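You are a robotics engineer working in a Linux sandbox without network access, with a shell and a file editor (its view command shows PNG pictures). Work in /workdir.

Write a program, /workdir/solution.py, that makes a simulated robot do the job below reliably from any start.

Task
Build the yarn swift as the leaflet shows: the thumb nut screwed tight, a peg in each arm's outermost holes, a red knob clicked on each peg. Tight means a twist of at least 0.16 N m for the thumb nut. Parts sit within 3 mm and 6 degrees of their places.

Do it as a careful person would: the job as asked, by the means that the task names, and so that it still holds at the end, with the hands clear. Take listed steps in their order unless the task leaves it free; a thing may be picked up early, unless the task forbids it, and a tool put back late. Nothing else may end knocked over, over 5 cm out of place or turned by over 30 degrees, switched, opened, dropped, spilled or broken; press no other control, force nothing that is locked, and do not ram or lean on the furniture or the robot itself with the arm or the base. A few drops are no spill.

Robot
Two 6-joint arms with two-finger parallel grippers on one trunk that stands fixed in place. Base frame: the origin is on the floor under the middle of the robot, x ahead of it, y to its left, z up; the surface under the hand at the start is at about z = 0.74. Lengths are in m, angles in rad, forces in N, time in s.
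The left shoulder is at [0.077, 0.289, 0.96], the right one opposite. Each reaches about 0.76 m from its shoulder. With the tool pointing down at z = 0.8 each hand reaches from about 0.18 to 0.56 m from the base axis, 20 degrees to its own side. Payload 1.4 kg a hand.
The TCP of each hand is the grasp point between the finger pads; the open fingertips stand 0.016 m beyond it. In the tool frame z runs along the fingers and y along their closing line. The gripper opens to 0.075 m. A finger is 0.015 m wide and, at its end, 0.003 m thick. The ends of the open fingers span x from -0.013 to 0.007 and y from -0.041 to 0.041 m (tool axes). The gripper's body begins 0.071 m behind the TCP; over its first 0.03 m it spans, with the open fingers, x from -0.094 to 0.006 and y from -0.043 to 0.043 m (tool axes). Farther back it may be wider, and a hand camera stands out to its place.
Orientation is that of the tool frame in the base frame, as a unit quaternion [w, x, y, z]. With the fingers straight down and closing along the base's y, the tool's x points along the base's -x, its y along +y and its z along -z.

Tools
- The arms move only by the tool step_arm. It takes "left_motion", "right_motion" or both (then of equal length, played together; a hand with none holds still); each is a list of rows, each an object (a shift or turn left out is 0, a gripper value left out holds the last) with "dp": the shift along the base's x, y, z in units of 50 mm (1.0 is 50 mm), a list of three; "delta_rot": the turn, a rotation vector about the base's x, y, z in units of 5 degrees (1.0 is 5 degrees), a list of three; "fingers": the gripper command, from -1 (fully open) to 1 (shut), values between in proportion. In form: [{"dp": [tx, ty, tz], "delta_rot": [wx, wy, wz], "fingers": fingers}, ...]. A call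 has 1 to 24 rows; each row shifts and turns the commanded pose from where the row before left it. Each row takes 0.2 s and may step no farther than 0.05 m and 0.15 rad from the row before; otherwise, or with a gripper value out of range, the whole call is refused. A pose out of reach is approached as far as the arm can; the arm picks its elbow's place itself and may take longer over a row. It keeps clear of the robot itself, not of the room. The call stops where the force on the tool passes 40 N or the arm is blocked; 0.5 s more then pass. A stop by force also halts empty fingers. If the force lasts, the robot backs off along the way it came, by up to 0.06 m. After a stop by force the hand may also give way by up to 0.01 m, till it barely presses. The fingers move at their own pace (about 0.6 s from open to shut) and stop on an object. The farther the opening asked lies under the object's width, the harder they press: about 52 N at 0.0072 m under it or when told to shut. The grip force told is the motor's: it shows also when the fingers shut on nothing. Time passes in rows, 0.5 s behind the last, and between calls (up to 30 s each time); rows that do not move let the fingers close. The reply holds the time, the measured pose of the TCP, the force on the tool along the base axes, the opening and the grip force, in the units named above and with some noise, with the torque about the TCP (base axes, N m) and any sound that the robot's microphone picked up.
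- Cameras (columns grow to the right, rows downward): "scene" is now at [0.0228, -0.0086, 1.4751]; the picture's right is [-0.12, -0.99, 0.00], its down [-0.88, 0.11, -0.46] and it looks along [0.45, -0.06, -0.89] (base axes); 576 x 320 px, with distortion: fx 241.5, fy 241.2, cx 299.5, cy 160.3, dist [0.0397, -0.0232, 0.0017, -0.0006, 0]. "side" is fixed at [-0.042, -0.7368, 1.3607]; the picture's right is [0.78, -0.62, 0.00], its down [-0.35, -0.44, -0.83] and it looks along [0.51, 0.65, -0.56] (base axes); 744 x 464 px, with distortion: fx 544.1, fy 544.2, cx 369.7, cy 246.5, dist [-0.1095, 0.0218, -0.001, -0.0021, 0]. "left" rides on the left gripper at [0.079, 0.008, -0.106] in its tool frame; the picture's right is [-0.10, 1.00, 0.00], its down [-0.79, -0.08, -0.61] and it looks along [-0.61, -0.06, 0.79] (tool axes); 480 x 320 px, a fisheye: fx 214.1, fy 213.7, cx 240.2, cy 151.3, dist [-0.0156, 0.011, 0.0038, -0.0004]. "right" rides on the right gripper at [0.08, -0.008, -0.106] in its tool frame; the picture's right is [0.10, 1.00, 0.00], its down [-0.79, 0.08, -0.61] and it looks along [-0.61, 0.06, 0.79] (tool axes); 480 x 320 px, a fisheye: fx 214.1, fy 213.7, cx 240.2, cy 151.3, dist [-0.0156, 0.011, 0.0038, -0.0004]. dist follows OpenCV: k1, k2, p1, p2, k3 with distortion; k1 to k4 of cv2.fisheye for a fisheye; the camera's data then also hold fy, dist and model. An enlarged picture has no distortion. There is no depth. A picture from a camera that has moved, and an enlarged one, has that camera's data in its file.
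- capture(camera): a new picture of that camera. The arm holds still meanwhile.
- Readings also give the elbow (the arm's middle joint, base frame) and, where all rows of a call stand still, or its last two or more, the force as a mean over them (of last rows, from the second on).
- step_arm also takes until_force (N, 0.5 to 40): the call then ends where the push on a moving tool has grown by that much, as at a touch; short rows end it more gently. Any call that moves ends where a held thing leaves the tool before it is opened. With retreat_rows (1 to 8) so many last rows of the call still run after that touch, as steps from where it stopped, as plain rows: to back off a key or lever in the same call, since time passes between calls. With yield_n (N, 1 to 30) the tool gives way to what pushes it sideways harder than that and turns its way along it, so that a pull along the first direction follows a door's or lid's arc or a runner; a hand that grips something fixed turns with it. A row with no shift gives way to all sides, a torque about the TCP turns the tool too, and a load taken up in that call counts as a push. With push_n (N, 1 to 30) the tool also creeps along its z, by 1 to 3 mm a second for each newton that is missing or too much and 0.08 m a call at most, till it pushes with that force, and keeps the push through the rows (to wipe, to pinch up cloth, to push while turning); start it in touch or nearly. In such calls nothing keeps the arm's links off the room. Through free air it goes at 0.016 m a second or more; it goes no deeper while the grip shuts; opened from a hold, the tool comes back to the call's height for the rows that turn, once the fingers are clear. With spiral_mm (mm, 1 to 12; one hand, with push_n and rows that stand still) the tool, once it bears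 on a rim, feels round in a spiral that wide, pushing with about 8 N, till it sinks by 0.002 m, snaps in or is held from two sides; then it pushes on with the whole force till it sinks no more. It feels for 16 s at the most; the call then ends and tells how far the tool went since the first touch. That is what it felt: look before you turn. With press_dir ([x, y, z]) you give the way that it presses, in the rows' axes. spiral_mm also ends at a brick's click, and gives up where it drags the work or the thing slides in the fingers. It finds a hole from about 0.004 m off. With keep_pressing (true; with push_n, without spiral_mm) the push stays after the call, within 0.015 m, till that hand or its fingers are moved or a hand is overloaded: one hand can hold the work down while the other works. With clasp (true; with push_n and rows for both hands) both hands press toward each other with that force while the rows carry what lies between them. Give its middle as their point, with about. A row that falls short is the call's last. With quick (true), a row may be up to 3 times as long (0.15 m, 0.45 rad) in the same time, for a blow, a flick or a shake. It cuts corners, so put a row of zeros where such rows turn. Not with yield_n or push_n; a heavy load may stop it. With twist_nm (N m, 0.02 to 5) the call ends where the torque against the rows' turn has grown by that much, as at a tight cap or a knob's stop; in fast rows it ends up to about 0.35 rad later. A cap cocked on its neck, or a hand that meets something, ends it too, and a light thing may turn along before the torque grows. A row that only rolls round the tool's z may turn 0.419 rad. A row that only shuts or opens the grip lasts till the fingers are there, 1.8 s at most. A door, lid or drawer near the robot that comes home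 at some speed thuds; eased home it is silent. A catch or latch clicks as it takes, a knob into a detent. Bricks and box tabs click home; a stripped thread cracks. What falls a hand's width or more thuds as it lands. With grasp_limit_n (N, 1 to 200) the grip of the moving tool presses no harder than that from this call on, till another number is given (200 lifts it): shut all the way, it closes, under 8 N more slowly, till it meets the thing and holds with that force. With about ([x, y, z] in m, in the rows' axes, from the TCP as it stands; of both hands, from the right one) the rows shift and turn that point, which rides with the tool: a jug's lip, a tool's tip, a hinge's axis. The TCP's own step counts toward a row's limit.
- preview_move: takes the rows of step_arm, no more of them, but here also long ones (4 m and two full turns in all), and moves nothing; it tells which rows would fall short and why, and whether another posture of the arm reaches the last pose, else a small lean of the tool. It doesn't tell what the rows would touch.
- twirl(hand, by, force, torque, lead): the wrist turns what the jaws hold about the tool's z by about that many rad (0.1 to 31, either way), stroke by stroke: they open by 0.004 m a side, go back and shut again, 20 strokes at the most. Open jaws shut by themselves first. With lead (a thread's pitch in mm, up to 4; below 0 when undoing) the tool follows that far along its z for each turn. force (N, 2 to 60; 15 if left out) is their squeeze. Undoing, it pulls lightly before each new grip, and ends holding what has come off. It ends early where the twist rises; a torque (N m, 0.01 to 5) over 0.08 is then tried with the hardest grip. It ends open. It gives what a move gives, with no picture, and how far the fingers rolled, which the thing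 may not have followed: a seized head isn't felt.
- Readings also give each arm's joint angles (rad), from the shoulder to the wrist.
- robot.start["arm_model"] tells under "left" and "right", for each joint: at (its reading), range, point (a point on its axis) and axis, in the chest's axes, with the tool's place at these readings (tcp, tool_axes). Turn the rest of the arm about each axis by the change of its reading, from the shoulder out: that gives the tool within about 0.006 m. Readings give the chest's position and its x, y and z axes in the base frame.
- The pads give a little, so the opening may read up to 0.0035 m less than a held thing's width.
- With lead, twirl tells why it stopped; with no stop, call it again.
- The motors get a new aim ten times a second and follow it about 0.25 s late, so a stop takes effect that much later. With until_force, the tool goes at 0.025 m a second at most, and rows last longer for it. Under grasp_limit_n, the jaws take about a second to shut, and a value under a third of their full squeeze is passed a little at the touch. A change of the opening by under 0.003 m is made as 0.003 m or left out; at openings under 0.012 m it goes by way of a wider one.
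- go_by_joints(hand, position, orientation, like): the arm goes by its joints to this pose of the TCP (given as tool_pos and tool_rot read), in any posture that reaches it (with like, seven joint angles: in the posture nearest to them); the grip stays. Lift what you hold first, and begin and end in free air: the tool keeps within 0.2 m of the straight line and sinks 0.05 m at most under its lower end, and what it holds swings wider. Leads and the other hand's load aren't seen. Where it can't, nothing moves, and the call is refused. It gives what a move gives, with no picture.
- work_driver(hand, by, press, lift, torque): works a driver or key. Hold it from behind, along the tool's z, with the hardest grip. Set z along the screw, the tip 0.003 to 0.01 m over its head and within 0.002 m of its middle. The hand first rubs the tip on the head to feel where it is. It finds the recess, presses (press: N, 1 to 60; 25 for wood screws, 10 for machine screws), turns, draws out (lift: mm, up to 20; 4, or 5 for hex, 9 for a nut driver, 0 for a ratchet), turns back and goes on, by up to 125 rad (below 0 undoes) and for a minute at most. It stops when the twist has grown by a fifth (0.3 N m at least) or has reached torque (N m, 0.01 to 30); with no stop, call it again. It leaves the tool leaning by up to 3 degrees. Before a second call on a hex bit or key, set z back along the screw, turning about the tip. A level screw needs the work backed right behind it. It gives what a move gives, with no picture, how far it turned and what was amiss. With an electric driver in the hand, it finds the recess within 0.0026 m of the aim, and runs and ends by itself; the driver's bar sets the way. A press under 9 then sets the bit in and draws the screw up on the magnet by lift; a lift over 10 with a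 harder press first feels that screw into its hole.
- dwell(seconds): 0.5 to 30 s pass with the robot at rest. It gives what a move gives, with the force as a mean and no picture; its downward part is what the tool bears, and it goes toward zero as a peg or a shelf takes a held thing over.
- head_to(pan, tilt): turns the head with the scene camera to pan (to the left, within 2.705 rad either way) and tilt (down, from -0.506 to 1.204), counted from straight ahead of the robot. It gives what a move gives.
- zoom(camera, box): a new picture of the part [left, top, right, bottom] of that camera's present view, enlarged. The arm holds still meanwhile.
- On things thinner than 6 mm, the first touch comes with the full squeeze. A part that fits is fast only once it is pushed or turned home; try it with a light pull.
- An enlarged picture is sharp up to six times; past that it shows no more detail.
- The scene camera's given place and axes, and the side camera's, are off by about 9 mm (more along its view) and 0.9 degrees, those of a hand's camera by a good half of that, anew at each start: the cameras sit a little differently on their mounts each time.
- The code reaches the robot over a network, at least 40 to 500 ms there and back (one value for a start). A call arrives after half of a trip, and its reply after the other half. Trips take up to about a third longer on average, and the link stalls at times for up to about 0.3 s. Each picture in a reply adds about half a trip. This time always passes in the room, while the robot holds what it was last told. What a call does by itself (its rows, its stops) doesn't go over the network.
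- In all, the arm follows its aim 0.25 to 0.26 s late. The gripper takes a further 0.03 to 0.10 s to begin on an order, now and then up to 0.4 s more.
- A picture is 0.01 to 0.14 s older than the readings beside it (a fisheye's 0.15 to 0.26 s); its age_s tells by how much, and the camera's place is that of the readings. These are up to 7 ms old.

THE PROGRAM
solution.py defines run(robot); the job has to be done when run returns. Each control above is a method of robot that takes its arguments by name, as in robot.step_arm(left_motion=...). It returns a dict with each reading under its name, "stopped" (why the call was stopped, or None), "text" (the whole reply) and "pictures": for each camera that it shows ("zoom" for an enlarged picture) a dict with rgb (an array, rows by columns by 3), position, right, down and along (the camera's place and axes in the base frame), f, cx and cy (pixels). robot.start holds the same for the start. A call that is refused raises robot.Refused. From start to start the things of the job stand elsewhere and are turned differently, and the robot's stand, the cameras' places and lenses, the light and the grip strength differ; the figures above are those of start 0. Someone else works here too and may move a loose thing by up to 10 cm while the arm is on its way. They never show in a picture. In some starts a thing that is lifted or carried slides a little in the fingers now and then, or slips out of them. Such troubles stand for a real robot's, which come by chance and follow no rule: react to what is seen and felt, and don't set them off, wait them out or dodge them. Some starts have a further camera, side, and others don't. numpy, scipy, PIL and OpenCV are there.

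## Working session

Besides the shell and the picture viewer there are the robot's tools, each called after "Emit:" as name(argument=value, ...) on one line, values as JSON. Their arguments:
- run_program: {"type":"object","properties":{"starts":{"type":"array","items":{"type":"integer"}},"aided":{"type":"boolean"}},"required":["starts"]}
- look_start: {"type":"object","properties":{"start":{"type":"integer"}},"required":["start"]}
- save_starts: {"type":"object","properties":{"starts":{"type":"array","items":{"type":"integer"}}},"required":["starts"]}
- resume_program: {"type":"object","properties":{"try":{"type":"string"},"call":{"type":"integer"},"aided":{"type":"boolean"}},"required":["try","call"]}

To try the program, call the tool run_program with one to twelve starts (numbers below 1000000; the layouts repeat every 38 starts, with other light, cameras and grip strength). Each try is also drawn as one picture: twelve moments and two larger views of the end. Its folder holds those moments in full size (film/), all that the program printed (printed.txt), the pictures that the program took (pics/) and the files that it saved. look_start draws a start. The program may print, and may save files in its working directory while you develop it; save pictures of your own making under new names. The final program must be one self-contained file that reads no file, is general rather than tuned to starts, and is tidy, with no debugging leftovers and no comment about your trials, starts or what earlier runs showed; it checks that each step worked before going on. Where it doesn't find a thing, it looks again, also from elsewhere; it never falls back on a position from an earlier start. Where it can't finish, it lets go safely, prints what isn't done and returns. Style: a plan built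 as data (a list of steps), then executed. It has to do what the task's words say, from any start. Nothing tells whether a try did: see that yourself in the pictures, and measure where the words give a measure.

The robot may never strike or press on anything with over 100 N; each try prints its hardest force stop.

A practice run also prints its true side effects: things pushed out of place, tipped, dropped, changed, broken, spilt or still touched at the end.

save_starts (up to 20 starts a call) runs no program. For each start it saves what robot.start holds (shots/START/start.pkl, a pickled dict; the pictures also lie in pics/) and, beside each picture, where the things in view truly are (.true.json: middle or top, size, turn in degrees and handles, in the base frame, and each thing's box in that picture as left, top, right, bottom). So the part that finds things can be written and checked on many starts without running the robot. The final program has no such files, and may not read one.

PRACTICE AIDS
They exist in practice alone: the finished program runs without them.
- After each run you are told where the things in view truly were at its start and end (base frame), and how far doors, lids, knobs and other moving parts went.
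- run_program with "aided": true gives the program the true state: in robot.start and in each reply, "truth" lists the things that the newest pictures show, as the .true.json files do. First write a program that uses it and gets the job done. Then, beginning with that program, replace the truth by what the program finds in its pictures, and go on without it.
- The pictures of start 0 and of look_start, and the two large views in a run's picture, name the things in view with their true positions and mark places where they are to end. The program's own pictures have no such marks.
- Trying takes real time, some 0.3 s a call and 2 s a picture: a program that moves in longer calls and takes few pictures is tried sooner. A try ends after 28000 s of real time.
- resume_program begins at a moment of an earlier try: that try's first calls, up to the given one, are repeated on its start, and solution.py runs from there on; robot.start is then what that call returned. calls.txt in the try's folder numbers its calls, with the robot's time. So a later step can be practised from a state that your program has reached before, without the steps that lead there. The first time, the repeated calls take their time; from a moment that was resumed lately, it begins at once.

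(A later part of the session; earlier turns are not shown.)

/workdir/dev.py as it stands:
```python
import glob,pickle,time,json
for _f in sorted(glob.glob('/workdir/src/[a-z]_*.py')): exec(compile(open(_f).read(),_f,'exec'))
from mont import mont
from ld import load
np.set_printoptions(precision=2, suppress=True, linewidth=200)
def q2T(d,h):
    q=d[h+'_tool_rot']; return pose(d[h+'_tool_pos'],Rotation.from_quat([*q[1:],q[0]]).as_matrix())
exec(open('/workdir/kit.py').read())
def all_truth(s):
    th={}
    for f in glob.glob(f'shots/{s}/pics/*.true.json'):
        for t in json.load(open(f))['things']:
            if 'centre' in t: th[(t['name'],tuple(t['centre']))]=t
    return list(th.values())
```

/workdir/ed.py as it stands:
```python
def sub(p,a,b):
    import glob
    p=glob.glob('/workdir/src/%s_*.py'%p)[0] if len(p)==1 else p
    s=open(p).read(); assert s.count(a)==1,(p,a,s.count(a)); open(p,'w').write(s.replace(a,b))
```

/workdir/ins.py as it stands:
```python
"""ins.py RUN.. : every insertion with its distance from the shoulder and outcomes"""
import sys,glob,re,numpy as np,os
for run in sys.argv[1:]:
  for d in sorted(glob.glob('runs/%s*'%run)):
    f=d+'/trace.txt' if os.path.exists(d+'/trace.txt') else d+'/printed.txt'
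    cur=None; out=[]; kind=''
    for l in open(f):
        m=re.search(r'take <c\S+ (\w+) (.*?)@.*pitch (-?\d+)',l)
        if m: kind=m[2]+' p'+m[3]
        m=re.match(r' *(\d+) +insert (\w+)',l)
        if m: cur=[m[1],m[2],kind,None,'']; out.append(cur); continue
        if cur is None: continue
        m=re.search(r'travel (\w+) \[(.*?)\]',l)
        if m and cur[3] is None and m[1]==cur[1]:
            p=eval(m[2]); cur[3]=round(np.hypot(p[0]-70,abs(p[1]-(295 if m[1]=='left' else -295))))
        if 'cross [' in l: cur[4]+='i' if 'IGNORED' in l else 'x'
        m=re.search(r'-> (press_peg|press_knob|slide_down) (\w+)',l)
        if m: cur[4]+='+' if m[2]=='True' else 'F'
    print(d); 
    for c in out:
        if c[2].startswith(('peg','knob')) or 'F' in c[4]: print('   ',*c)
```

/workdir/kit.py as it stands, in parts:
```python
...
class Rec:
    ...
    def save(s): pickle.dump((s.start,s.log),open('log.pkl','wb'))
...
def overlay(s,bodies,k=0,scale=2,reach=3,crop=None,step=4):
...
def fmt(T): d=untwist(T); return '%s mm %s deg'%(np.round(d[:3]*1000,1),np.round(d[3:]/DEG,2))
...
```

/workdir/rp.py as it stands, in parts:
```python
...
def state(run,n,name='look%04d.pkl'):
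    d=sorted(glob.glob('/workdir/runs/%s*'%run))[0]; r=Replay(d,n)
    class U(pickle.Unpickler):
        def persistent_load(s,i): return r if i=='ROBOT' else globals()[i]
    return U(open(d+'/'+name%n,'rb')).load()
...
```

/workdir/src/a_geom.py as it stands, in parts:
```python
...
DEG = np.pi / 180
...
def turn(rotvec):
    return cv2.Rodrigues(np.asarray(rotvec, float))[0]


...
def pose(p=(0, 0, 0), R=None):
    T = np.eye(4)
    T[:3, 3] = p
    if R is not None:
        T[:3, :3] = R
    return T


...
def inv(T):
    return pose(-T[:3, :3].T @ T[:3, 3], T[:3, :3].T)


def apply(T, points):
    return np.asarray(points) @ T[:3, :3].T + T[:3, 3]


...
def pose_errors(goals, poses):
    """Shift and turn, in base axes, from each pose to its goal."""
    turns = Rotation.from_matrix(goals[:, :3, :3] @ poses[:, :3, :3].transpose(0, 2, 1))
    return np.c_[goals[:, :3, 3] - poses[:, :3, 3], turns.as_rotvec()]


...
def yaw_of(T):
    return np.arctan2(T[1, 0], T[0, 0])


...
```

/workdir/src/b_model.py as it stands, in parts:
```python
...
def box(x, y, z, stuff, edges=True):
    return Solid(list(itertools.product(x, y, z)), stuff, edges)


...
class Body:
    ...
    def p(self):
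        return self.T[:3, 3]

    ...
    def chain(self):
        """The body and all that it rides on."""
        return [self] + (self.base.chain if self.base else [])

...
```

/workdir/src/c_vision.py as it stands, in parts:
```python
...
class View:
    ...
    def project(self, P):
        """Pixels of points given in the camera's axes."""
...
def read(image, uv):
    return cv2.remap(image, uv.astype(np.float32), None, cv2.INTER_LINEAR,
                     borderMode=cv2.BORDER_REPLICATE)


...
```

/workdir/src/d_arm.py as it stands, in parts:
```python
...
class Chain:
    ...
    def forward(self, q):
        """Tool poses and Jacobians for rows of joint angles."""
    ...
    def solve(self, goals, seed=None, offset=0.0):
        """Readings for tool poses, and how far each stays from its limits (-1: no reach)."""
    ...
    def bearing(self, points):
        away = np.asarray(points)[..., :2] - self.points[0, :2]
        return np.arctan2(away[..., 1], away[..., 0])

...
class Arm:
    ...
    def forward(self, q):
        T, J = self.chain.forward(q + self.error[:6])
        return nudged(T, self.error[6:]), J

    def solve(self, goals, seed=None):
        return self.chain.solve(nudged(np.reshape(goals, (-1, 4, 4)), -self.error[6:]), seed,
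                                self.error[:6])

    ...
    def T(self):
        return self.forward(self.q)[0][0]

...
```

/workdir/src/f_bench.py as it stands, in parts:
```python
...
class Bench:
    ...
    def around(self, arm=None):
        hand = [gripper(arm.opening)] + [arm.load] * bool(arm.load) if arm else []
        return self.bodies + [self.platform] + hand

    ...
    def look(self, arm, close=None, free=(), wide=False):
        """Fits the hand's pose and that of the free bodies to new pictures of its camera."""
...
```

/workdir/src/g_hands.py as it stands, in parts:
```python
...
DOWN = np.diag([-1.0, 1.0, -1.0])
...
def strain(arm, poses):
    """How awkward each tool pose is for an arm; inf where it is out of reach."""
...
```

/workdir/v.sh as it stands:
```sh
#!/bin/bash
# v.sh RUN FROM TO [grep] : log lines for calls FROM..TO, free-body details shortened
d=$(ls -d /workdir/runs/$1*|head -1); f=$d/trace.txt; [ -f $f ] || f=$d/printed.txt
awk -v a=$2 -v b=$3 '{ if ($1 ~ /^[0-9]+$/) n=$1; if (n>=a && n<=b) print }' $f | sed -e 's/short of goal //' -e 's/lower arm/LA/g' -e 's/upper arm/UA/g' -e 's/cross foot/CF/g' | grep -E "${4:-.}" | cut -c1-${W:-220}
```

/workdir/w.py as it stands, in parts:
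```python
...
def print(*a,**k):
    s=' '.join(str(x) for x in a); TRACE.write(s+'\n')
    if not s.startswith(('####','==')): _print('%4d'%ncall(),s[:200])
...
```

View /workdir/tmp/m.png

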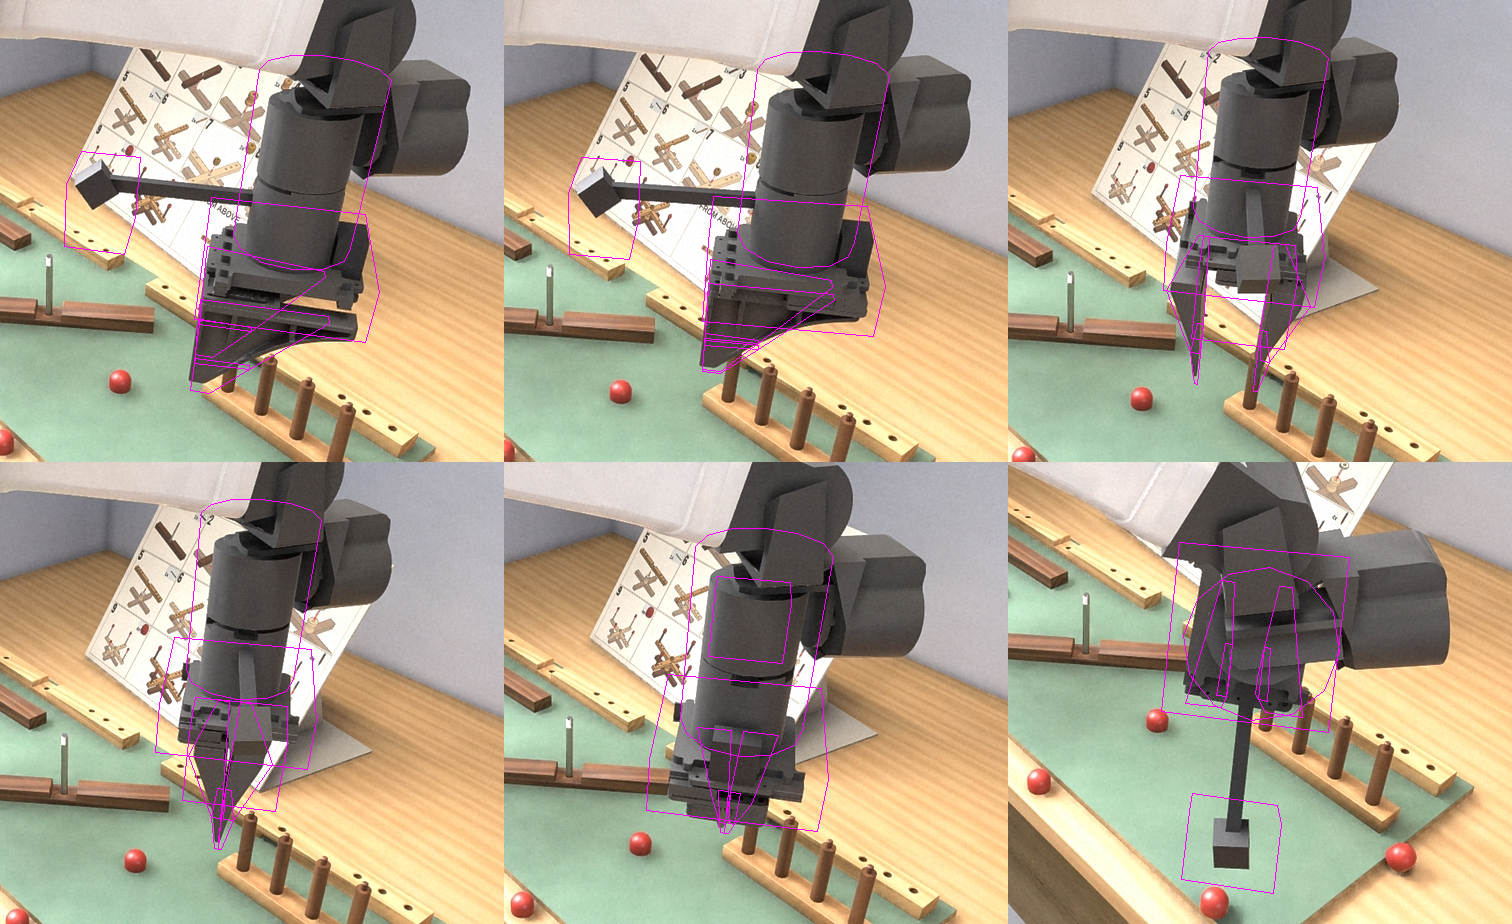

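```bash
cd /workdir && python3 - <<'E'
from ed import sub
sub('b','''"camera": [box((60, 100), (-26, 26), (-135, -90), "finger", edges=False)],''','''"camera": [box((66, 104), (-22, 22), (-134, -95), "finger", edges=False),
               box((-10, 66), (-14, 14), (-136, -106), "finger", edges=False)],''')
E
for r in 034_start51 034_start46 034_start18; do W=400 ./v.sh $r 0 9999 'look.*\| (knob|nut|spacer|washer) |take <|set_down|insert' | grep -A5 -E 'take <.*(knob|nut|spacer)' | sed -E 's/ look \[[^]]*\] board/ /; s/\| (foot|LA|UA) \[[^]]*\]/| \1/g; s/\| LA.*\| (peg|UA)/| \1/' | cut -c1-150 | head -34; done
```

```text
  29  take <c3.4 right knob@[316, -5, 745] pitch -12 along 0 roll 0 tilt 26>
  33     0.98 | knob [0.4 0.3 -0.1 -0.3 0.1 -0.6] 0.99/73 E[-11,6,0]t26/27
  37  set_down right 
  40    0.99 | knob [0.2 0 0.4 0 -0.9 0] 0.91/78 E[-10,5,0]t2/2
  45     0.99 | knob [-0.3 -0.7 0 0 0 -0.1] 1.00/75 E[-11,5,0]t0/0
  45 take <c4.3 left CF@[541, 351, 749] pitch 0 along 28 roll -5 tilt 0>
--
  75 take <c2.3 left spacer@[361, 370, 749] pitch 12 along 0 roll 0 tilt 0>
  78    0.96 | spacer [-0.1 0.3 0 0 0 -0.9] 0.93/175 E[-14,5,0]t0/0
  81 insert left foot@[430, 79, 749] 
  86    0.91 | spacer [1.7 0 -0.5 0.1 -2.6 0] 0.77/158 E[-11,5,1]t2/0 | foot 0.83/181 E[-11,5,0]y0t0/0
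  90    1.00 | spacer [0.2 0.2 0 0.1 0 0] 0.69/100 E[-11,5,2]t0/1 | foot 0.83/81 E[-11,5,0]y0t0/0
  94    1.00 | spacer [0.4 0.3 0.2 0.1 -0.6 0] 0.66/100 E[-11,5,2]t1/1 | foot 0.85/82 E[-11,6,0]y0t0/0
--
 214 take <c2.0 left nut@[452, 340, 749] pitch 12 along 0 roll 0 tilt 0>
 218    0.77 | nut [0.2 1.7 0 0 0 -0.2] 0.87/116 E[-14,7,1]t0/0
 222 insert left foot@[427, 81, 749] 
 227    0.95 | nut [0.3 0.2 -0.6 0 0.9 0] 0.75/103 E[-11,6,1]t1/1 | foot 0.94/68 E[-11,6,0]y0t0/0 | UA 0.99/358 E[-11,6,0]y0t0/0
 233    0.98 | nut [0.1 0 0.4 0 0 0] 0.67/64 E[-12,7,1]t1/1 | foot 0.86/22 E[-12,6,0]y0t0/0 | UA 0.98/138 E[-12,6,0]y0t0/0
 240   0.92 | foot 1.00/65 E[-11,6,0]y0t0/0 | UA 0.98/352 E[-11,6,0]y-90t0/0 | nut [0.6 -0.1 0.4 0 0 0.1] 0.67/120 E[-11,6,0]t0/0
--
 514 take <c2.2 right knob@[390, -315, 749] pitch 12 along 0 roll 0 tilt 0>
 517    1.00 | knob [0 -0.2 0 0 0 -0.3] 1.00/80 E[-10,5,0]t0/0
 521 insert right peg@[317, -37, 810] 
 524    0.99 | knob [0.2 0.1 -0.2 0 0.4 0] 0.77/75 E[-13,6,0]t1/0 | foot 0.98/194 E[-13,5,0]y1t0/0 | peg [-2.4 0.7 -1.2 -0.6 0 0.6] 0.99/102 E[-12,5,-
 527    1.00 | knob [0 0 0.1 0 -0.3 0] 0.67/51 E[-12,5,0]t1/1 | foot 1.00/125 E[-13,5,0]y1t0/0 | peg [0 0.4 0.3 0.1 0 -0.1] 1.00/61 E[-13,5,-1]t1/0
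 538 take <c3.2 left knob@[364, -166, 749] pitch 28 along 0 roll 0 tilt 0>
 542    1.00 | knob [0.5 -1.0 0 0 0 -0.1] 1.00/81 E[-11,4,0]t0/0
 546 insert left peg@[542, 192, 811] 
 551    0.98 | knob [1.4 -0.1 1.1 0 0.7 0] 0.74/76 E[-14,7,1]t1/1 | foot 0.94/18 E[-13,6,0]y-0t0/0 | peg [-0.4 -1.0 -0.6 -0.3 0.9 -0.2] 0.94/143 E[-13
 559    1.00 | knob [-0.1 0.1 -0.1 0 0.2 0] 0.74/46 E[-14,7,0]t3/1 | foot 0.00/0 E[-12,7,0]y-0t0/0 | peg [0.4 -0.5 0 -0.1 0.1 0.1] 1.00/89 E[-13,8,1]t
 566    1.00 | knob [0 0.1 0 0 -0.1 0] 0.76/51 E[-13,7,1]t2/1 | foot 0.00/0 E[-12,6,0]y-0t0/0 | peg [-0.5 0.3 0 0 0.1 -0.1] 1.00/92 E[-13,7,1]t1/0
 587   take <c4.2 right knob@[550, -49, 749] pitch 28 along 0 roll 0 tilt 0>
 591      0.96 | knob [0.9 -0.2 0 0 0 0] 1.00/80 E[-11,7,0]t0/0
  13  take <c2.9 right knob@[235, 59, 749] pitch 4 along 0 roll 0 tilt 0>
  16     0.87 | knob [-0.2 0.9 0 0 0 0.3] 1.00/77 E[-6,13,0]t0/0
  20  set_down right 
  23    0.96 | knob [-0.7 0.2 -0.9 0 0.6 0] 0.94/82 E[-2,16,-1]t1/0
  28     0.95 | knob [0 -1.1 0 0 0 -0.2] 1.00/81 E[-2,15,0]t0/0
  28 take <c3.4 left CF@[447, 361, 749] pitch 0 along 28 roll 0 tilt 0>
--
  56  take <c7.0 left spacer@[223, 360, 748] pitch -36 along 0 roll 0 tilt 23>
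  59     0.98 | spacer [1.0 1.3 -0.1 -0.3 0.1 -0.7] 0.90/88 E[-9,15,-1]t23/24
  63  set_down left 
  66    0.97 | spacer [0.2 -0.2 -3.3 0.1 -1.1 0] 0.88/230 E[-8,16,-3]t2/1
  71     0.98 | spacer [0 -0.2 0 0 0 -0.1] 0.88/170 E[-8,15,0]t0/0
  71 take <c2.1 left spacer@[387, 365, 749] pitch 12 along 0 roll 0 tilt 0>
  74    0.93 | spacer [0.5 0.4 0 0 0 -0.5] 0.93/177 E[-8,16,0]t0/0
  79 insert left foot@[379, 86, 749] 
  82    0.92 | spacer [1.0 -0.1 -0.5 0 -2.3 0] 0.66/150 E[-3,13,2]t1/1 | foot 0.78/131 E[-4,15,0]y1t0/0
  89    0.95 | spacer [-0.3 0.1 0.3 0 0 0] 0.57/93 E[-4,14,2]t0/2 | foot 0.70/83 E[-5,14,0]y1t0/0
  91    1.00 | spacer [-0.1 0 0.2 0 -0.2 0] 0.57/95 E[-4,13,3]t0/2 | foot 0.70/61 E[-5,14,0]y1t0/0
--
 181 take <c2.1 left nut@[382, 453, 749] pitch 12 along 0 roll 0 tilt 0>
 185    0.93 | nut [1.0 -0.1 0 0 0 0] 0.91/116 E[-9,15,1]t0/0
 189 insert left foot@[380, 87, 749] 
 194    0.93 | nut [0 0 -1.0 0 0.5 0] 0.76/107 E[-3,16,0]t1/0 | foot 0.84/61 E[-3,16,0]y1t0/0 | UA 0.98/285 E[-3,16,0]y-89t0/0
 198    0.96 | nut [0.1 0 0.4 0 0 0] 0.66/68 E[-3,15,1]t0/0 | foot 1.00/21 E[-3,15,0]y0t0/0 | UA 0.97/115 E[-3,16,0]y-89t0/0
 202    1.00 | nut [0 0 0 0 0 0] 0.64/67 E[-2,17,1]t1/1 | foot 0.86/35 E[-2,17,0]y1t0/0 | UA 0.96/111 E[-3,17,0]y-89t0/0
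--
 460 take <c2.1 right knob@[477, -199, 749] pitch 12 along 0 roll 0 tilt 0>
 463    0.97 | knob [1.2 2.0 0 0 0 0] 0.99/78 E[-1,18,0]t0/0
 467 insert right peg@[278, -37, 809] 
 470    0.98 | knob [-0.5 0.2 1.0 0.1 1.3 0] 0.81/79 E[-3,15,-1]t1/1 | foot 0.99/181 E[-4,16,0]y1t0/0 | peg [0.2 0.3 -0.3 -0.1 0.6 -0.2] 0.98/91 E[-3,
 474    0.99 | knob [0.3 0.1 -0.4 0 -0.2 0] 0.73/51 E[-3,15,-1]t1/1 | foot 0.99/115 E[-4,14,0]y1t0/0 | peg [-0.2 1.1 0.6 0.2 0.2 0] 0.98/58 E[-4,14,0]
 488 take <c3.2 left knob@[243, -223, 749] pitch 28 along 0 roll 0 tilt 0>
 493    0.99 | knob [0 0 0 0 0 -0.4] 0.99/78 E[-1,13,0]t0/0
 499 insert left peg@[477, 215, 810] 
  47 take <c2.5 left spacer@[364, 311, 749] pitch 12 along 0 roll 0 tilt 0>
  50    0.98 | spacer [0.3 0.3 0 0 0 -0.3] 0.92/172 E[-4,-2,0]t0/0
  54 insert left foot@[383, -32, 749] 
  57    1.00 | spacer [0 -0.2 -1.9 0 -1.1 0] 0.63/161 E[-1,-4,0]t1/1 | foot 0.73/182 E[-2,-3,0]y-0t0/0
  62    0.62 | spacer [0 0.1 0.3 0.2 -0.5 0] 0.59/95 E[-1,-3,1]t1/1 | foot 0.72/90 E[-3,-2,0]y-0t0/0
  64    0.69 | spacer [0.1 0 0.1 -0.3 -0.6 0] 0.61/95 E[-2,-3,1]t1/1 | foot 0.68/85 E[-3,-3,0]y-0t0/0
--
 151 take <c2.8 left nut@[311, 237, 749] pitch 12 along 0 roll 0 tilt 0>
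 155    1.00 | nut [-1.3 -0.5 0 0 0 -0.4] 0.86/111 E[-5,-3,0]t0/0
 158 insert left foot@[379, -28, 749] 
 161    0.83 | nut [-0.4 -0.1 -0.6 0 0.1 0] 0.80/102 E[-2,-3,0]t1/0 | foot 0.90/71 E[-2,-2,0]y0t0/0 | UA 0.94/334 E[-3,-2,0]y0t0/0
 166    0.65 | nut [-0.2 0.1 0.2 0.1 0.1 0] 0.74/66 E[-3,-2,1]t2/1 | foot 0.83/24 E[-2,-2,0]y0t0/0 | UA 0.89/141 E[-3,-1,0]y0t0/0
 173    0.66 | nut [0.2 -0.1 -0.2 -0.1 -0.1 0] 0.66/64 E[-3,-2,0]t1/1 | foot 0.74/27 E[-2,-2,0]y0t0/0 | UA 0.90/147 E[-3,-1,0]y0t0/0
--
 420 take <c2.4 right knob@[365, -197, 749] pitch 4 along 0 roll 0 tilt 0>
 424    0.82 | knob [-0.3 0.3 0 0 0 0.3] 1.00/82 E[-2,-2,0]t0/0
 428 insert right peg@[256, -131, 810] 
 431    0.82 | knob [-0.3 0 -0.1 0 0.3 0] 0.81/67 E[-2,-3,0]t0/1 | foot 0.99/171 E[-3,-2,0]y1t0/0 | peg [0.4 -0.8 0.3 0.3 -0.1 -0.2] 1.00/93 E[-2,-3,0
 434    1.00 | knob [0 0 0.1 0 -0.3 0] 0.70/50 E[-2,-3,1]t1/1 | foot 1.00/115 E[-3,-2,0]y1t0/0 | peg [-0.2 -0.2 0.1 0 0 0.2] 1.00/57 E[-2,-4,0]t0/0
 447 take <c2.9 right knob@[342, -295, 749] pitch 12 along 0 roll 0 tilt 0>
 450    0.80 | knob [0.1 -0.7 0 0 0 0.5] 1.00/81 E[-1,-3,0]t0/0
 453 insert right peg@[276, 94, 811] 
 456    0.92 | knob [-0.4 0.1 -0.6 0 0.9 0] 0.93/69 E[-4,-2,-1]t1/0 | foot 0.50/34 E[-3,-1,0]y-0t0/0 | peg [1.8 1.7 -2.3 -0.5 0.4 -0.4] 1.00/113 E[-3,
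 461    0.82 | knob [0 0 0.1 0 -0.3 0] 0.96/48 E[-4,-1,-1]t2/1 | foot 0.00/2 E[-4,-1,0]y-0t0/0 | peg [-0.4 0.3 0.3 0 0 -0.1] 1.00/66 E[-4,-2,0]t0/0
 471 take <c3.3 right knob@[305, -171, 749] pitch 12 along 0 roll 0 tilt 0>
 474    0.40 | knob [0.1 0.3 0 0 0 -0.1] 1.00/18 E[-2,-3,0]t0/0
 478 insert right peg@[483, -150, 811] 
 483    0.98 | knob [-0.9 0.1 -0.2 0.1 1.3 0] 0.73/74 E[-1,-1,-2]t2/2 | foot 0.93/59 E[-3,-2,0]y0t0/0 | peg [0.7 0 -1.5 0.5 -0.5 0.4] 1.00/105 E[-3,-2
 488    1.00 | knob [0.2 0.1 -0.5 0 0.2 0] 0.53/47 E[-1,0,-2]t1/1 | foot 0.00/0 E[-3,-1,0]y-0t0/0 | peg [0 1.0 0.7 0.1 -0.3 -0.1] 1.00/66 E[-3,-1,1]t0
 494    1.00 | knob [-0.6 0 1.1 0 -0.6 0] 0.62/45 E[-2,-1,-1]t1/1 | foot 0.00/0 E[-3,-1,0]y-0t0/0 | peg [-0.1 -0.4 0 -0.1 0.1 -0.1] 1.00/68 E[-3,-1,1]
--
 511 take <c4.5 right knob@[443, -159, 749] pitch 36 along 0 roll 0 tilt 0>
 515    0.84 | knob [-0.5 0.4 0 0 0 0.3] 0.94/81 E[-3,-2,0]t0/0
 519 insert right peg@[498, 79, 809] 
```

```bash
cd /workdir && cat > t45.py <<'E'
exec(open('rp.py').read())
ims=[]
for run,n in (('034_start39',493),('034_start39',496),('034_start51',685)):
    b,(arm,close,free,wide)=state(run,n)
    s=b.look(arm,close,free,wide); p=arm.load
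    print(p.support,p.seen,fmt(inv(p.home)@p.T))
    im=overlay(s,b.around(arm),len(s.views)-1,2,step=4); ims.append(im[300:,230:730])
Image.fromarray(np.hstack(ims)).save('tmp/m.png')
E
python3 t45.py
```

```text
0.546875 64 [ 1.8  0.2 -1.8] mm [ 0.92 -0.46 -0.75] deg
0.5454545454545454 55 [5.8 0.7 2.3] mm [-0.11 -5.1   0.41] deg
0.8571428571428571 49 [-0.1 -0.1  2. ] mm [-0.01  0.79 -0.05] deg
```

View /workdir/tmp/m.png

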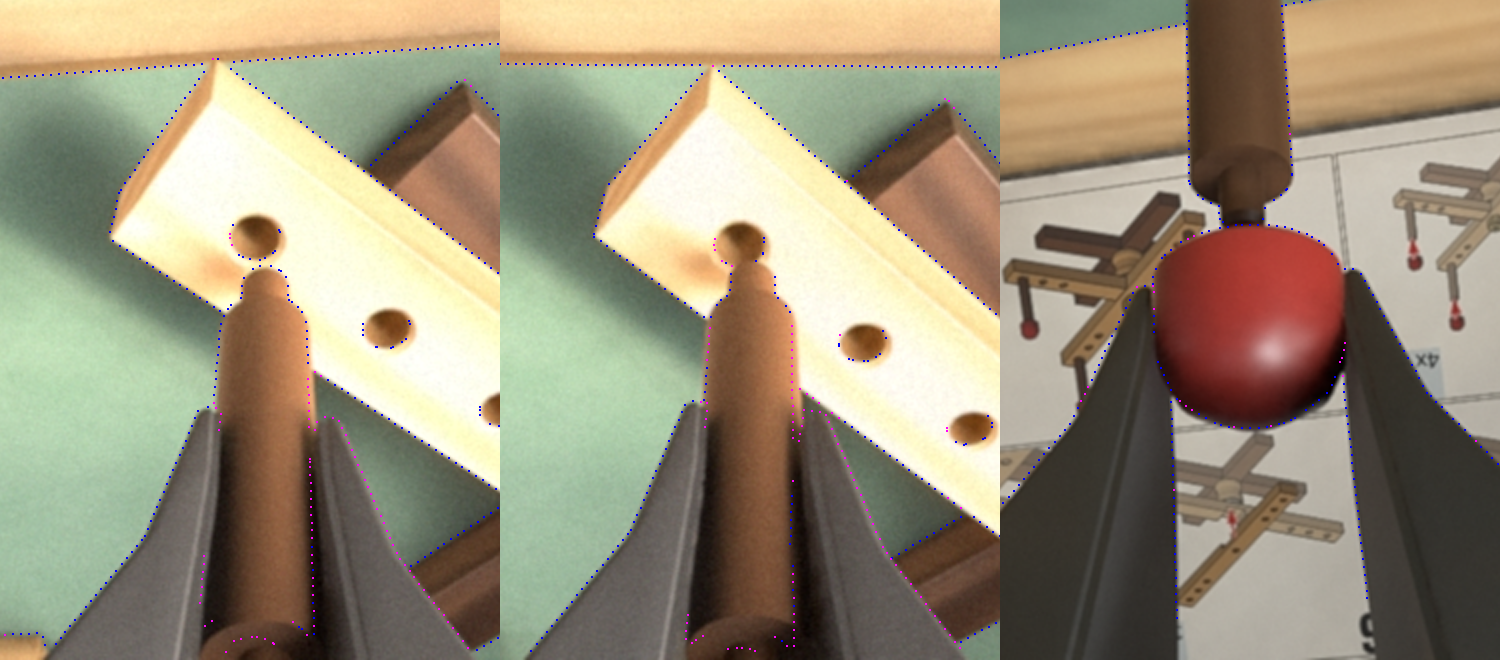

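```bash
cd /workdir && W=165 ./v.sh 034_start18 556 645 | grep -vE 'soft|travel|checkpoint' | head -75
```

```text
 556  find 0.55 | peg@[299, -193, 756] t90 0.74 E[-1,-3,-2]t90/86 | knob@[370, -138, 749] t0 0.92 E[0,-5,-2]t0/86 
 556 turn_arms 0.026 0.140
 556 relocate peg@[299, -193, 756]
 556  take <c13.4 right peg@[299, -193, 756] pitch 87 along -4 roll 0 tilt 90>
 557   inspect right peg@[299, -193, 756]
 559    look [6.0 -1.0 -4.1 0.8 -0.5 -0.2] board 0.66 | peg [0 -1.4 -1.3 -2.4 0 0] 0.94/180 E[-2,-4,-2]t90/86
 561   trim 1 x [-3.2 0.8 -0.4 -0.3 -0.1 0.3] -> [-0.9 -0.5 -0.3 -0.2 -0.4 0.1] left 0.5
 562   grip 0.000 ->0.0125
 562   forget peg@[299, -195, 756]
 563   -> take True
 563  set_down right 
 566   look [-5.7 3.0 -0.8 -1.1 -0.1 -0.5] board 0.83 | peg [-0.5 0.2 -1.7 0.1 0.5 0.1] 0.85/91 E[-3,-1,-1]t24/20
 567   let_go right 0.050
 568    grip 0.026 ->0.0257
 569   inspect right peg@[371, -385, 749]
 571    look [-0.7 -1.9 1.3 -0.1 0.2 -0.2] board 0.92 | peg [1.1 1.0 0 0 0 0] 0.05/192 E[18,-42,35]t0/86
 571 turn_arms 0.026 0.140
 571 take <c9.1 right peg@[336, -386, 756] pitch 57 along -4 roll 0 tilt 89>
 572  inspect right peg@[336, -386, 756]
 574   look [5.1 1.4 -0.6 0.9 -0.4 0.3] board 0.80 | peg [0 -1.0 -0.1 -1.3 0 0] 0.83/199 E[-3,-3,-2]t90/86
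 577  trim 2 x [2.0 0.5 -2.8 -0.3 -0.6 0.1] -> [1.4 -1.1 -0.1 -0.1 -0.6 -0.2] left 0.7
 578  grip 0.000 ->0.0215
push peg 4 into an outermost hole: the fingers have not closed on the peg
 578 recover
 580  grip 0.035 ->0.0353
 585 forget knob@[370, -138, 749]
#### done: find the parts 4 calls
 585 turn_arms -0.050 0.140
 585 take <c10.6 right peg@[337, -387, 756] pitch -67 along 4 roll 0 tilt 89>
 586  inspect right peg@[337, -387, 756]
 588   look [-1.3 -0.2 1.9 0.5 -0.3 -0.1] board 0.92 | peg [0 3.0 0.5 2.6 0 0] 0.56/137 E[-4,-3,-2]t90/86
 590  trim 1 x [-3.0 0.7 -1.5 0.1 0.2 0.2] -> [-1.5 -1.1 -0.5 0 0.3 0] left 0.8
 591  grip 0.000 ->0.0125
 591  forget peg@[340, -387, 756]
 592  -> take True
 592 insert right UA@[379, -28, 807] 
 593  watcher right 
 593  line_up right UA@[379, -28, 807]  0.015 
 595   look [-1.2 -1.0 -4.4 -0.5 -0.1 -0.1] board 0.86 | peg [0.3 0 -2.0 0.1 4.2 0] 0.23/121 E[-4,-2,-1]t3/3 | foot [0.3 0 0 0 0 -0.3] 1.00/91 E[-3,-2,0]y-0t0/0 | LA
 598   trim 3 x [7.0 4.7 -6.3 -2.6 -3.1 -0.5] -> [-0.1 -0.4 0.7 -1.1 -0.5 -0.8] left 0.7
 599   look [-0.8 -0.2 0 -0.1 0.1 0.2] board 0.50 | peg [-0.1 0 0 0.1 0.3 0] 0.21/86 E[-4,-2,-1]t1/0 | foot [0 -0.4 0 0 0 0.1] 1.00/25 E[-3,-2,0]y-0t0/0 | LA [0 0.6 
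 601   trim 2 x [0.9 0.6 -1.1 -0.8 -1.1 -1.3] -> [0 0.5 0 -0.8 -0.5 -1.5] left 0.8
 602  press_peg right  
 604   press [0 0 -7.0] went [-1.0 -1.4 -5.2 -0.9 -0.8 0.8] F [-4.7 0.9 7.3]
 605   -> press_peg True
 605  let_go right 0.045
 606   grip 0.026 ->0.0254
 609  look [0.4 0 0.1 0.1 -0.1 -0.1] board 0.86 | foot [0.1 0.4 0 0 0 -0.3] 1.00/74 E[-4,-2,0]y-0t0/0 | LA [-0.1 -0.4 0 0.4 0.1 0.5] 1.00/123 E[-4,-2,0]y0t0/0 | UA [
#### done: push peg 4 into an outermost hole 24 calls
 609 survey knob
 613  find 0.55 | knob@[334, -181, 749] t0 0.75 E[61,-40,-143]t0/0 
 613 turn_arms -0.063 0.140
 613 take <c2.4 right knob@[334, -181, 749] pitch 4 along 0 roll 0 tilt 0>
 614  inspect right knob@[334, -181, 749]
 616   look [1.4 0.3 3.7 -0.3 0.9 0.2] board 0.84 | knob [0 0 0 0 0 0] 0.00/80 E[61,-40,-143]t0/0
 616   forget knob@[334, -181, 749]
click knob 4 onto a peg: the knob is not where it was
 616 recover
#### done: find the parts 4 calls
 622 survey knob
 625  find 0.55 | knob@[334, -177, 749] t0 0.71 E[61,-36,-143]t0/0 
 625 turn_arms -0.055 0.140
 625 take <c2.8 right knob@[334, -177, 749] pitch 4 along 0 roll 0 tilt 0>
 626  inspect right knob@[334, -177, 749]
 628   look [-0.2 -0.6 -0.2 -0.3 -0.2 0] board 0.90 | knob [0 0 0 0 0 0] 0.00/82 E[61,-36,-143]t0/0
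 628   forget knob@[334, -177, 749]
click knob 4 onto a peg: the knob is not where it was
 628 recover
#### done: find the parts 4 calls
 634 survey knob
 637  find 0.55 | knob@[335, -177, 749] t0 0.73 E[62,-36,-143]t0/0 
 637 turn_arms -0.054 0.140
 637 take <c3.1 right knob@[335, -177, 749] pitch 12 along 0 roll 0 tilt 0>
 638  inspect right knob@[335, -177, 749]
 640   look [-1.0 0.5 1.1 0.6 0.3 0] board 0.59 | knob [0 0 0 0 0 0] 0.00/82 E[62,-36,-143]t0/0
```

```bash
cd /workdir && cat > t46.py <<'E'
exec(open('rp.py').read())
b,_=state('034_start39',493)
other=b.arms[0]; other.shunned=[]
places=np.array([(0.33, 0.3, 1.04), (0.35, 0.35, 1.04), (0.4, 0.4, 1.04), (0.35, 0.25, 1.04),(0.33,0.3,1.0),(0.36,0.36,1.0),(0.3,0.38,1.0)])
print(other.chain.low,other.chain.high)
for point in [(.27,-.2,.83),(.27,.03,.83),(.33,.19,.89),(.4,-.08,.84),(.5,-.2,.83),(.55,.2,.83)]:
    point=np.array(point); print(point)
    for pitch in (20,35):
      for aside in (0,20,40):
        ways=np.array([pose(place, turn(Z * (np.arctan2(*(point - place)[1::-1])+aside*DEG)) @ turn(-Y * pitch * DEG) @ DOWN) for place in places])
        uv=np.array([other.lens.project(apply(inv(T@other.mount),point)) for T in ways])
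        print('  ',pitch,aside,np.round(strain(other,ways),1),np.round(uv[0]))
E
python3 t46.py
```

```text
[-2.58 -0.2   0.34 -1.54  0.03 -2.06] [3.02 2.06 3.05 1.54 3.11 2.06]
[ 0.27 -0.2   0.83]
   20 0 [inf inf inf inf 1.5 inf inf] [252. 180.]
   20 20 [1.7 inf inf 1.3 1.1 1.3 1.4] [196. 179.]
   20 40 [1.1 1.2 inf 0.9 1.  0.9 1.2] [140. 169.]
   35 0 [inf inf inf inf inf inf inf] [248. 135.]
   35 20 [inf inf inf 1.2 1.2 inf inf] [192. 136.]
   35 40 [inf 1.1 inf 1.1 inf 1.  1.4] [137. 131.]
[0.27 0.03 0.83]
   20 0 [inf inf inf inf 1.9 inf inf] [247. 137.]
   20 20 [inf inf inf inf 1.2 1.5 1.5] [204. 137.]
   20 40 [1.2 1.4 inf 1.  1.  1.  1.2] [161. 127.]
   35 0 [inf inf inf inf inf inf inf] [243.  97.]
   35 20 [inf inf inf inf 1.4 inf inf] [199.  97.]
   35 40 [1.3 1.4 inf 1.  1.4 1.1 1.4] [155.  91.]
[0.33 0.19 0.89]
   20 0 [inf inf inf inf 1.3 inf 1.7] [242. 103.]
   20 20 [1.3 inf inf inf 1.1 1.3 1.3] [215. 103.]
   20 40 [1.1 1.2 inf 1.  1.  0.9 1.3] [189.  96.]
   35 0 [inf inf inf inf inf inf inf] [238.  70.]
   35 20 [1.4 inf inf inf 1.2 inf 1.4] [210.  71.]
   35 40 [inf 1.1 inf 1.  inf 1.  inf] [183.  66.]
[ 0.4  -0.08  0.84]
   20 0 [inf inf inf 1.3 1.1 1.5 1.6] [250. 165.]
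   20 20 [1.1 1.4 inf 0.9 1.  1.  1.2] [199. 164.]
   20 40 [1.  0.9 1.4 0.8 1.1 0.8 1.4] [148. 154.]
   35 0 [inf inf inf 1.3 1.3 inf inf] [247. 122.]
   35 20 [1.4 1.4 inf 1.1 inf 1.  1.4] [195. 123.]
   35 40 [inf 1.  1.  inf inf 0.9 inf] [144. 117.]
[ 0.5  -0.2   0.83]
   20 0 [1.4 inf inf 1.  1.1 1.2 1.4] [252. 183.]
   20 20 [1.1 1.1 inf 0.9 1.  0.9 1.2] [195. 182.]
   20 40 [1.1 0.9 1.1 0.8 1.2 0.8 inf] [139. 172.]
   35 0 [1.4 inf inf 1.  1.2 1.6 inf] [249. 137.]
   35 20 [inf 1.1 inf inf inf 0.9 1.5] [192. 139.]
   35 40 [inf 1.3 0.9 inf inf 1.  inf] [135. 134.]
[0.55 0.2  0.83]
   20 0 [1.1 0.9 inf 0.8 1.3 0.8 1.4] [246. 128.]
   20 20 [1.2 0.8 0.9 0.8 inf 0.7 inf] [206. 127.]
   20 40 [1.1 0.8 0.8 0.8 inf 0.7 inf] [166. 118.]
   35 0 [inf 1.2 1.2 inf inf 1.  inf] [242.  88.]
   35 20 [inf inf 0.8 inf inf inf inf] [201.  88.]
   35 40 [inf inf 0.7 inf inf inf inf] [160.  82.]
```

```bash
cd /workdir && cat > t47.py <<'E'
exec(open('rp.py').read())
b,_=state('034_start39',493)
for arm in b.arms:
    ch=arm.chain; rng=np.random.default_rng(0)
    q=rng.uniform(ch.low+0.06,ch.high-0.06,(60000,6)); T=ch.forward(q)[0]
    ok=(T[:,2,2]<-0.4)&(T[:,2,3]>0.75)&(T[:,2,3]<1.06)&(T[:,0,3]>0.22)&(np.abs(T[:,1,3])<0.5)&(ch.high[2]-q[:,2]>0.33)&(q[:,2]-ch.low[2]>0.33)
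    q,T=q[ok],T[ok]; t=time.time(); s,m=ch.solve(T); print(len(q),'fail',(m<0.05).mean(),'other',((m>0.05)&(np.abs(s-q).max(1)>0.01)).mean(),time.time()-t,'home',ch.home,'median',np.median(q,0))
    bad=np.flatnonzero(m<0.05)[:6]
    for k in bad: print('  ',q[k],s[k],m[k])
    home=ch.home.copy()
    for seed in ([0.8,1.9,0.8],[0.6,1.7,0.6],[0.6,1.7,0.9],[1.0,2.0,0.7]):
        q0=np.tile(home,(len(q),1)); q0[:,1:4]=seed; q0[:,4]=np.pi/2; q0[:,5]=0
        q0[:,0]+=(ch.bearing(T[:,:3,3])-ch.bearing(ch.points[3]))*ch.axes[0,2]
        for j6 in (0,1):
            qq=q0.copy()
            if j6:
                T0=ch.forward(qq)[0]; qq[:,5]=np.clip(np.sign(ch.forward(qq)[1][0,3:,5]@T0[0,:3,2])*np.array([yaw_of(inv(a)@c) for a,c in zip(T0,T)]),-1.9,1.9)
            n=np.zeros(len(q))
            for it in range(25):
                TT,J=ch.forward(qq); e=pose_errors(T,TT); n+=np.abs(e).max(1)>2e-5
                Jt=J.transpose(0,2,1); step=(Jt@np.linalg.solve(J@Jt+2e-5*np.eye(6),e[...,None]))[...,0]
                qq=np.clip(qq+step/np.maximum(1,np.abs(step).max(1,keepdims=True)/0.5),ch.low,ch.high)
            print(seed,j6,'fail',(n==25).mean(),'iters',n[n<25].mean(),np.percentile(n[n<25],99))
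E
python3 t47.py
```

```text
2056 fail 0.00048638132295719845 other 0.0 0.1665191650390625 home [0.76 0.26 1.57 1.3  1.57 0.74] median [0.28 0.55 1.81 0.62 1.57 0.01]
   [-0.96  0.08  2.7   1.1   0.82  2.  ] [-0.47 -0.2   2.6   1.48  0.99 -2.06] -1.0
[0.8, 1.9, 0.8] 0 fail 0.00048638132295719845 iters 5.139659367396594 7.0
[0.8, 1.9, 0.8] 1 fail 0.0019455252918287938 iters 4.4717348927875245 6.0
[0.6, 1.7, 0.6] 0 fail 0.00048638132295719845 iters 4.904622871046229 7.0
[0.6, 1.7, 0.6] 1 fail 0.0019455252918287938 iters 4.212475633528265 6.0
[0.6, 1.7, 0.9] 0 fail 0.00048638132295719845 iters 4.966423357664233 7.0
[0.6, 1.7, 0.9] 1 fail 0.0019455252918287938 iters 4.224658869395712 6.0
[1.0, 2.0, 0.7] 0 fail 0.0 iters 5.435311284046692 7.0
[1.0, 2.0, 0.7] 1 fail 0.0014591439688715954 iters 4.907452508524111 7.0
2055 fail 0.00048661800486618007 other 0.0 0.16681265830993652 home [-0.68  0.08  1.69  1.37  1.57 -0.66] median [0.28 0.55 1.81 0.62 1.57 0.01]
   [-0.96  0.08  2.7   1.1   0.82  2.  ] [-0.46 -0.2   2.6   1.48  1.   -2.06] -1.0
[0.8, 1.9, 0.8] 0 fail 0.00048661800486618007 iters 5.138266796494644 7.0
[0.8, 1.9, 0.8] 1 fail 0.0019464720194647203 iters 4.470014627011214 6.0
[0.6, 1.7, 0.6] 0 fail 0.00048661800486618007 iters 4.903115871470302 7.0
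[0.6, 1.7, 0.6] 1 fail 0.0019464720194647203 iters 4.21160409556314 6.0
[0.6, 1.7, 0.9] 0 fail 0.00048661800486618007 iters 4.964459591041869 7.0
[0.6, 1.7, 0.9] 1 fail 0.0019464720194647203 iters 4.223793271574841 6.0
[1.0, 2.0, 0.7] 0 fail 0.0 iters 5.433576642335766 7.0
[1.0, 2.0, 0.7] 1 fail 0.00145985401459854 iters 4.907407407407407 7.0
```

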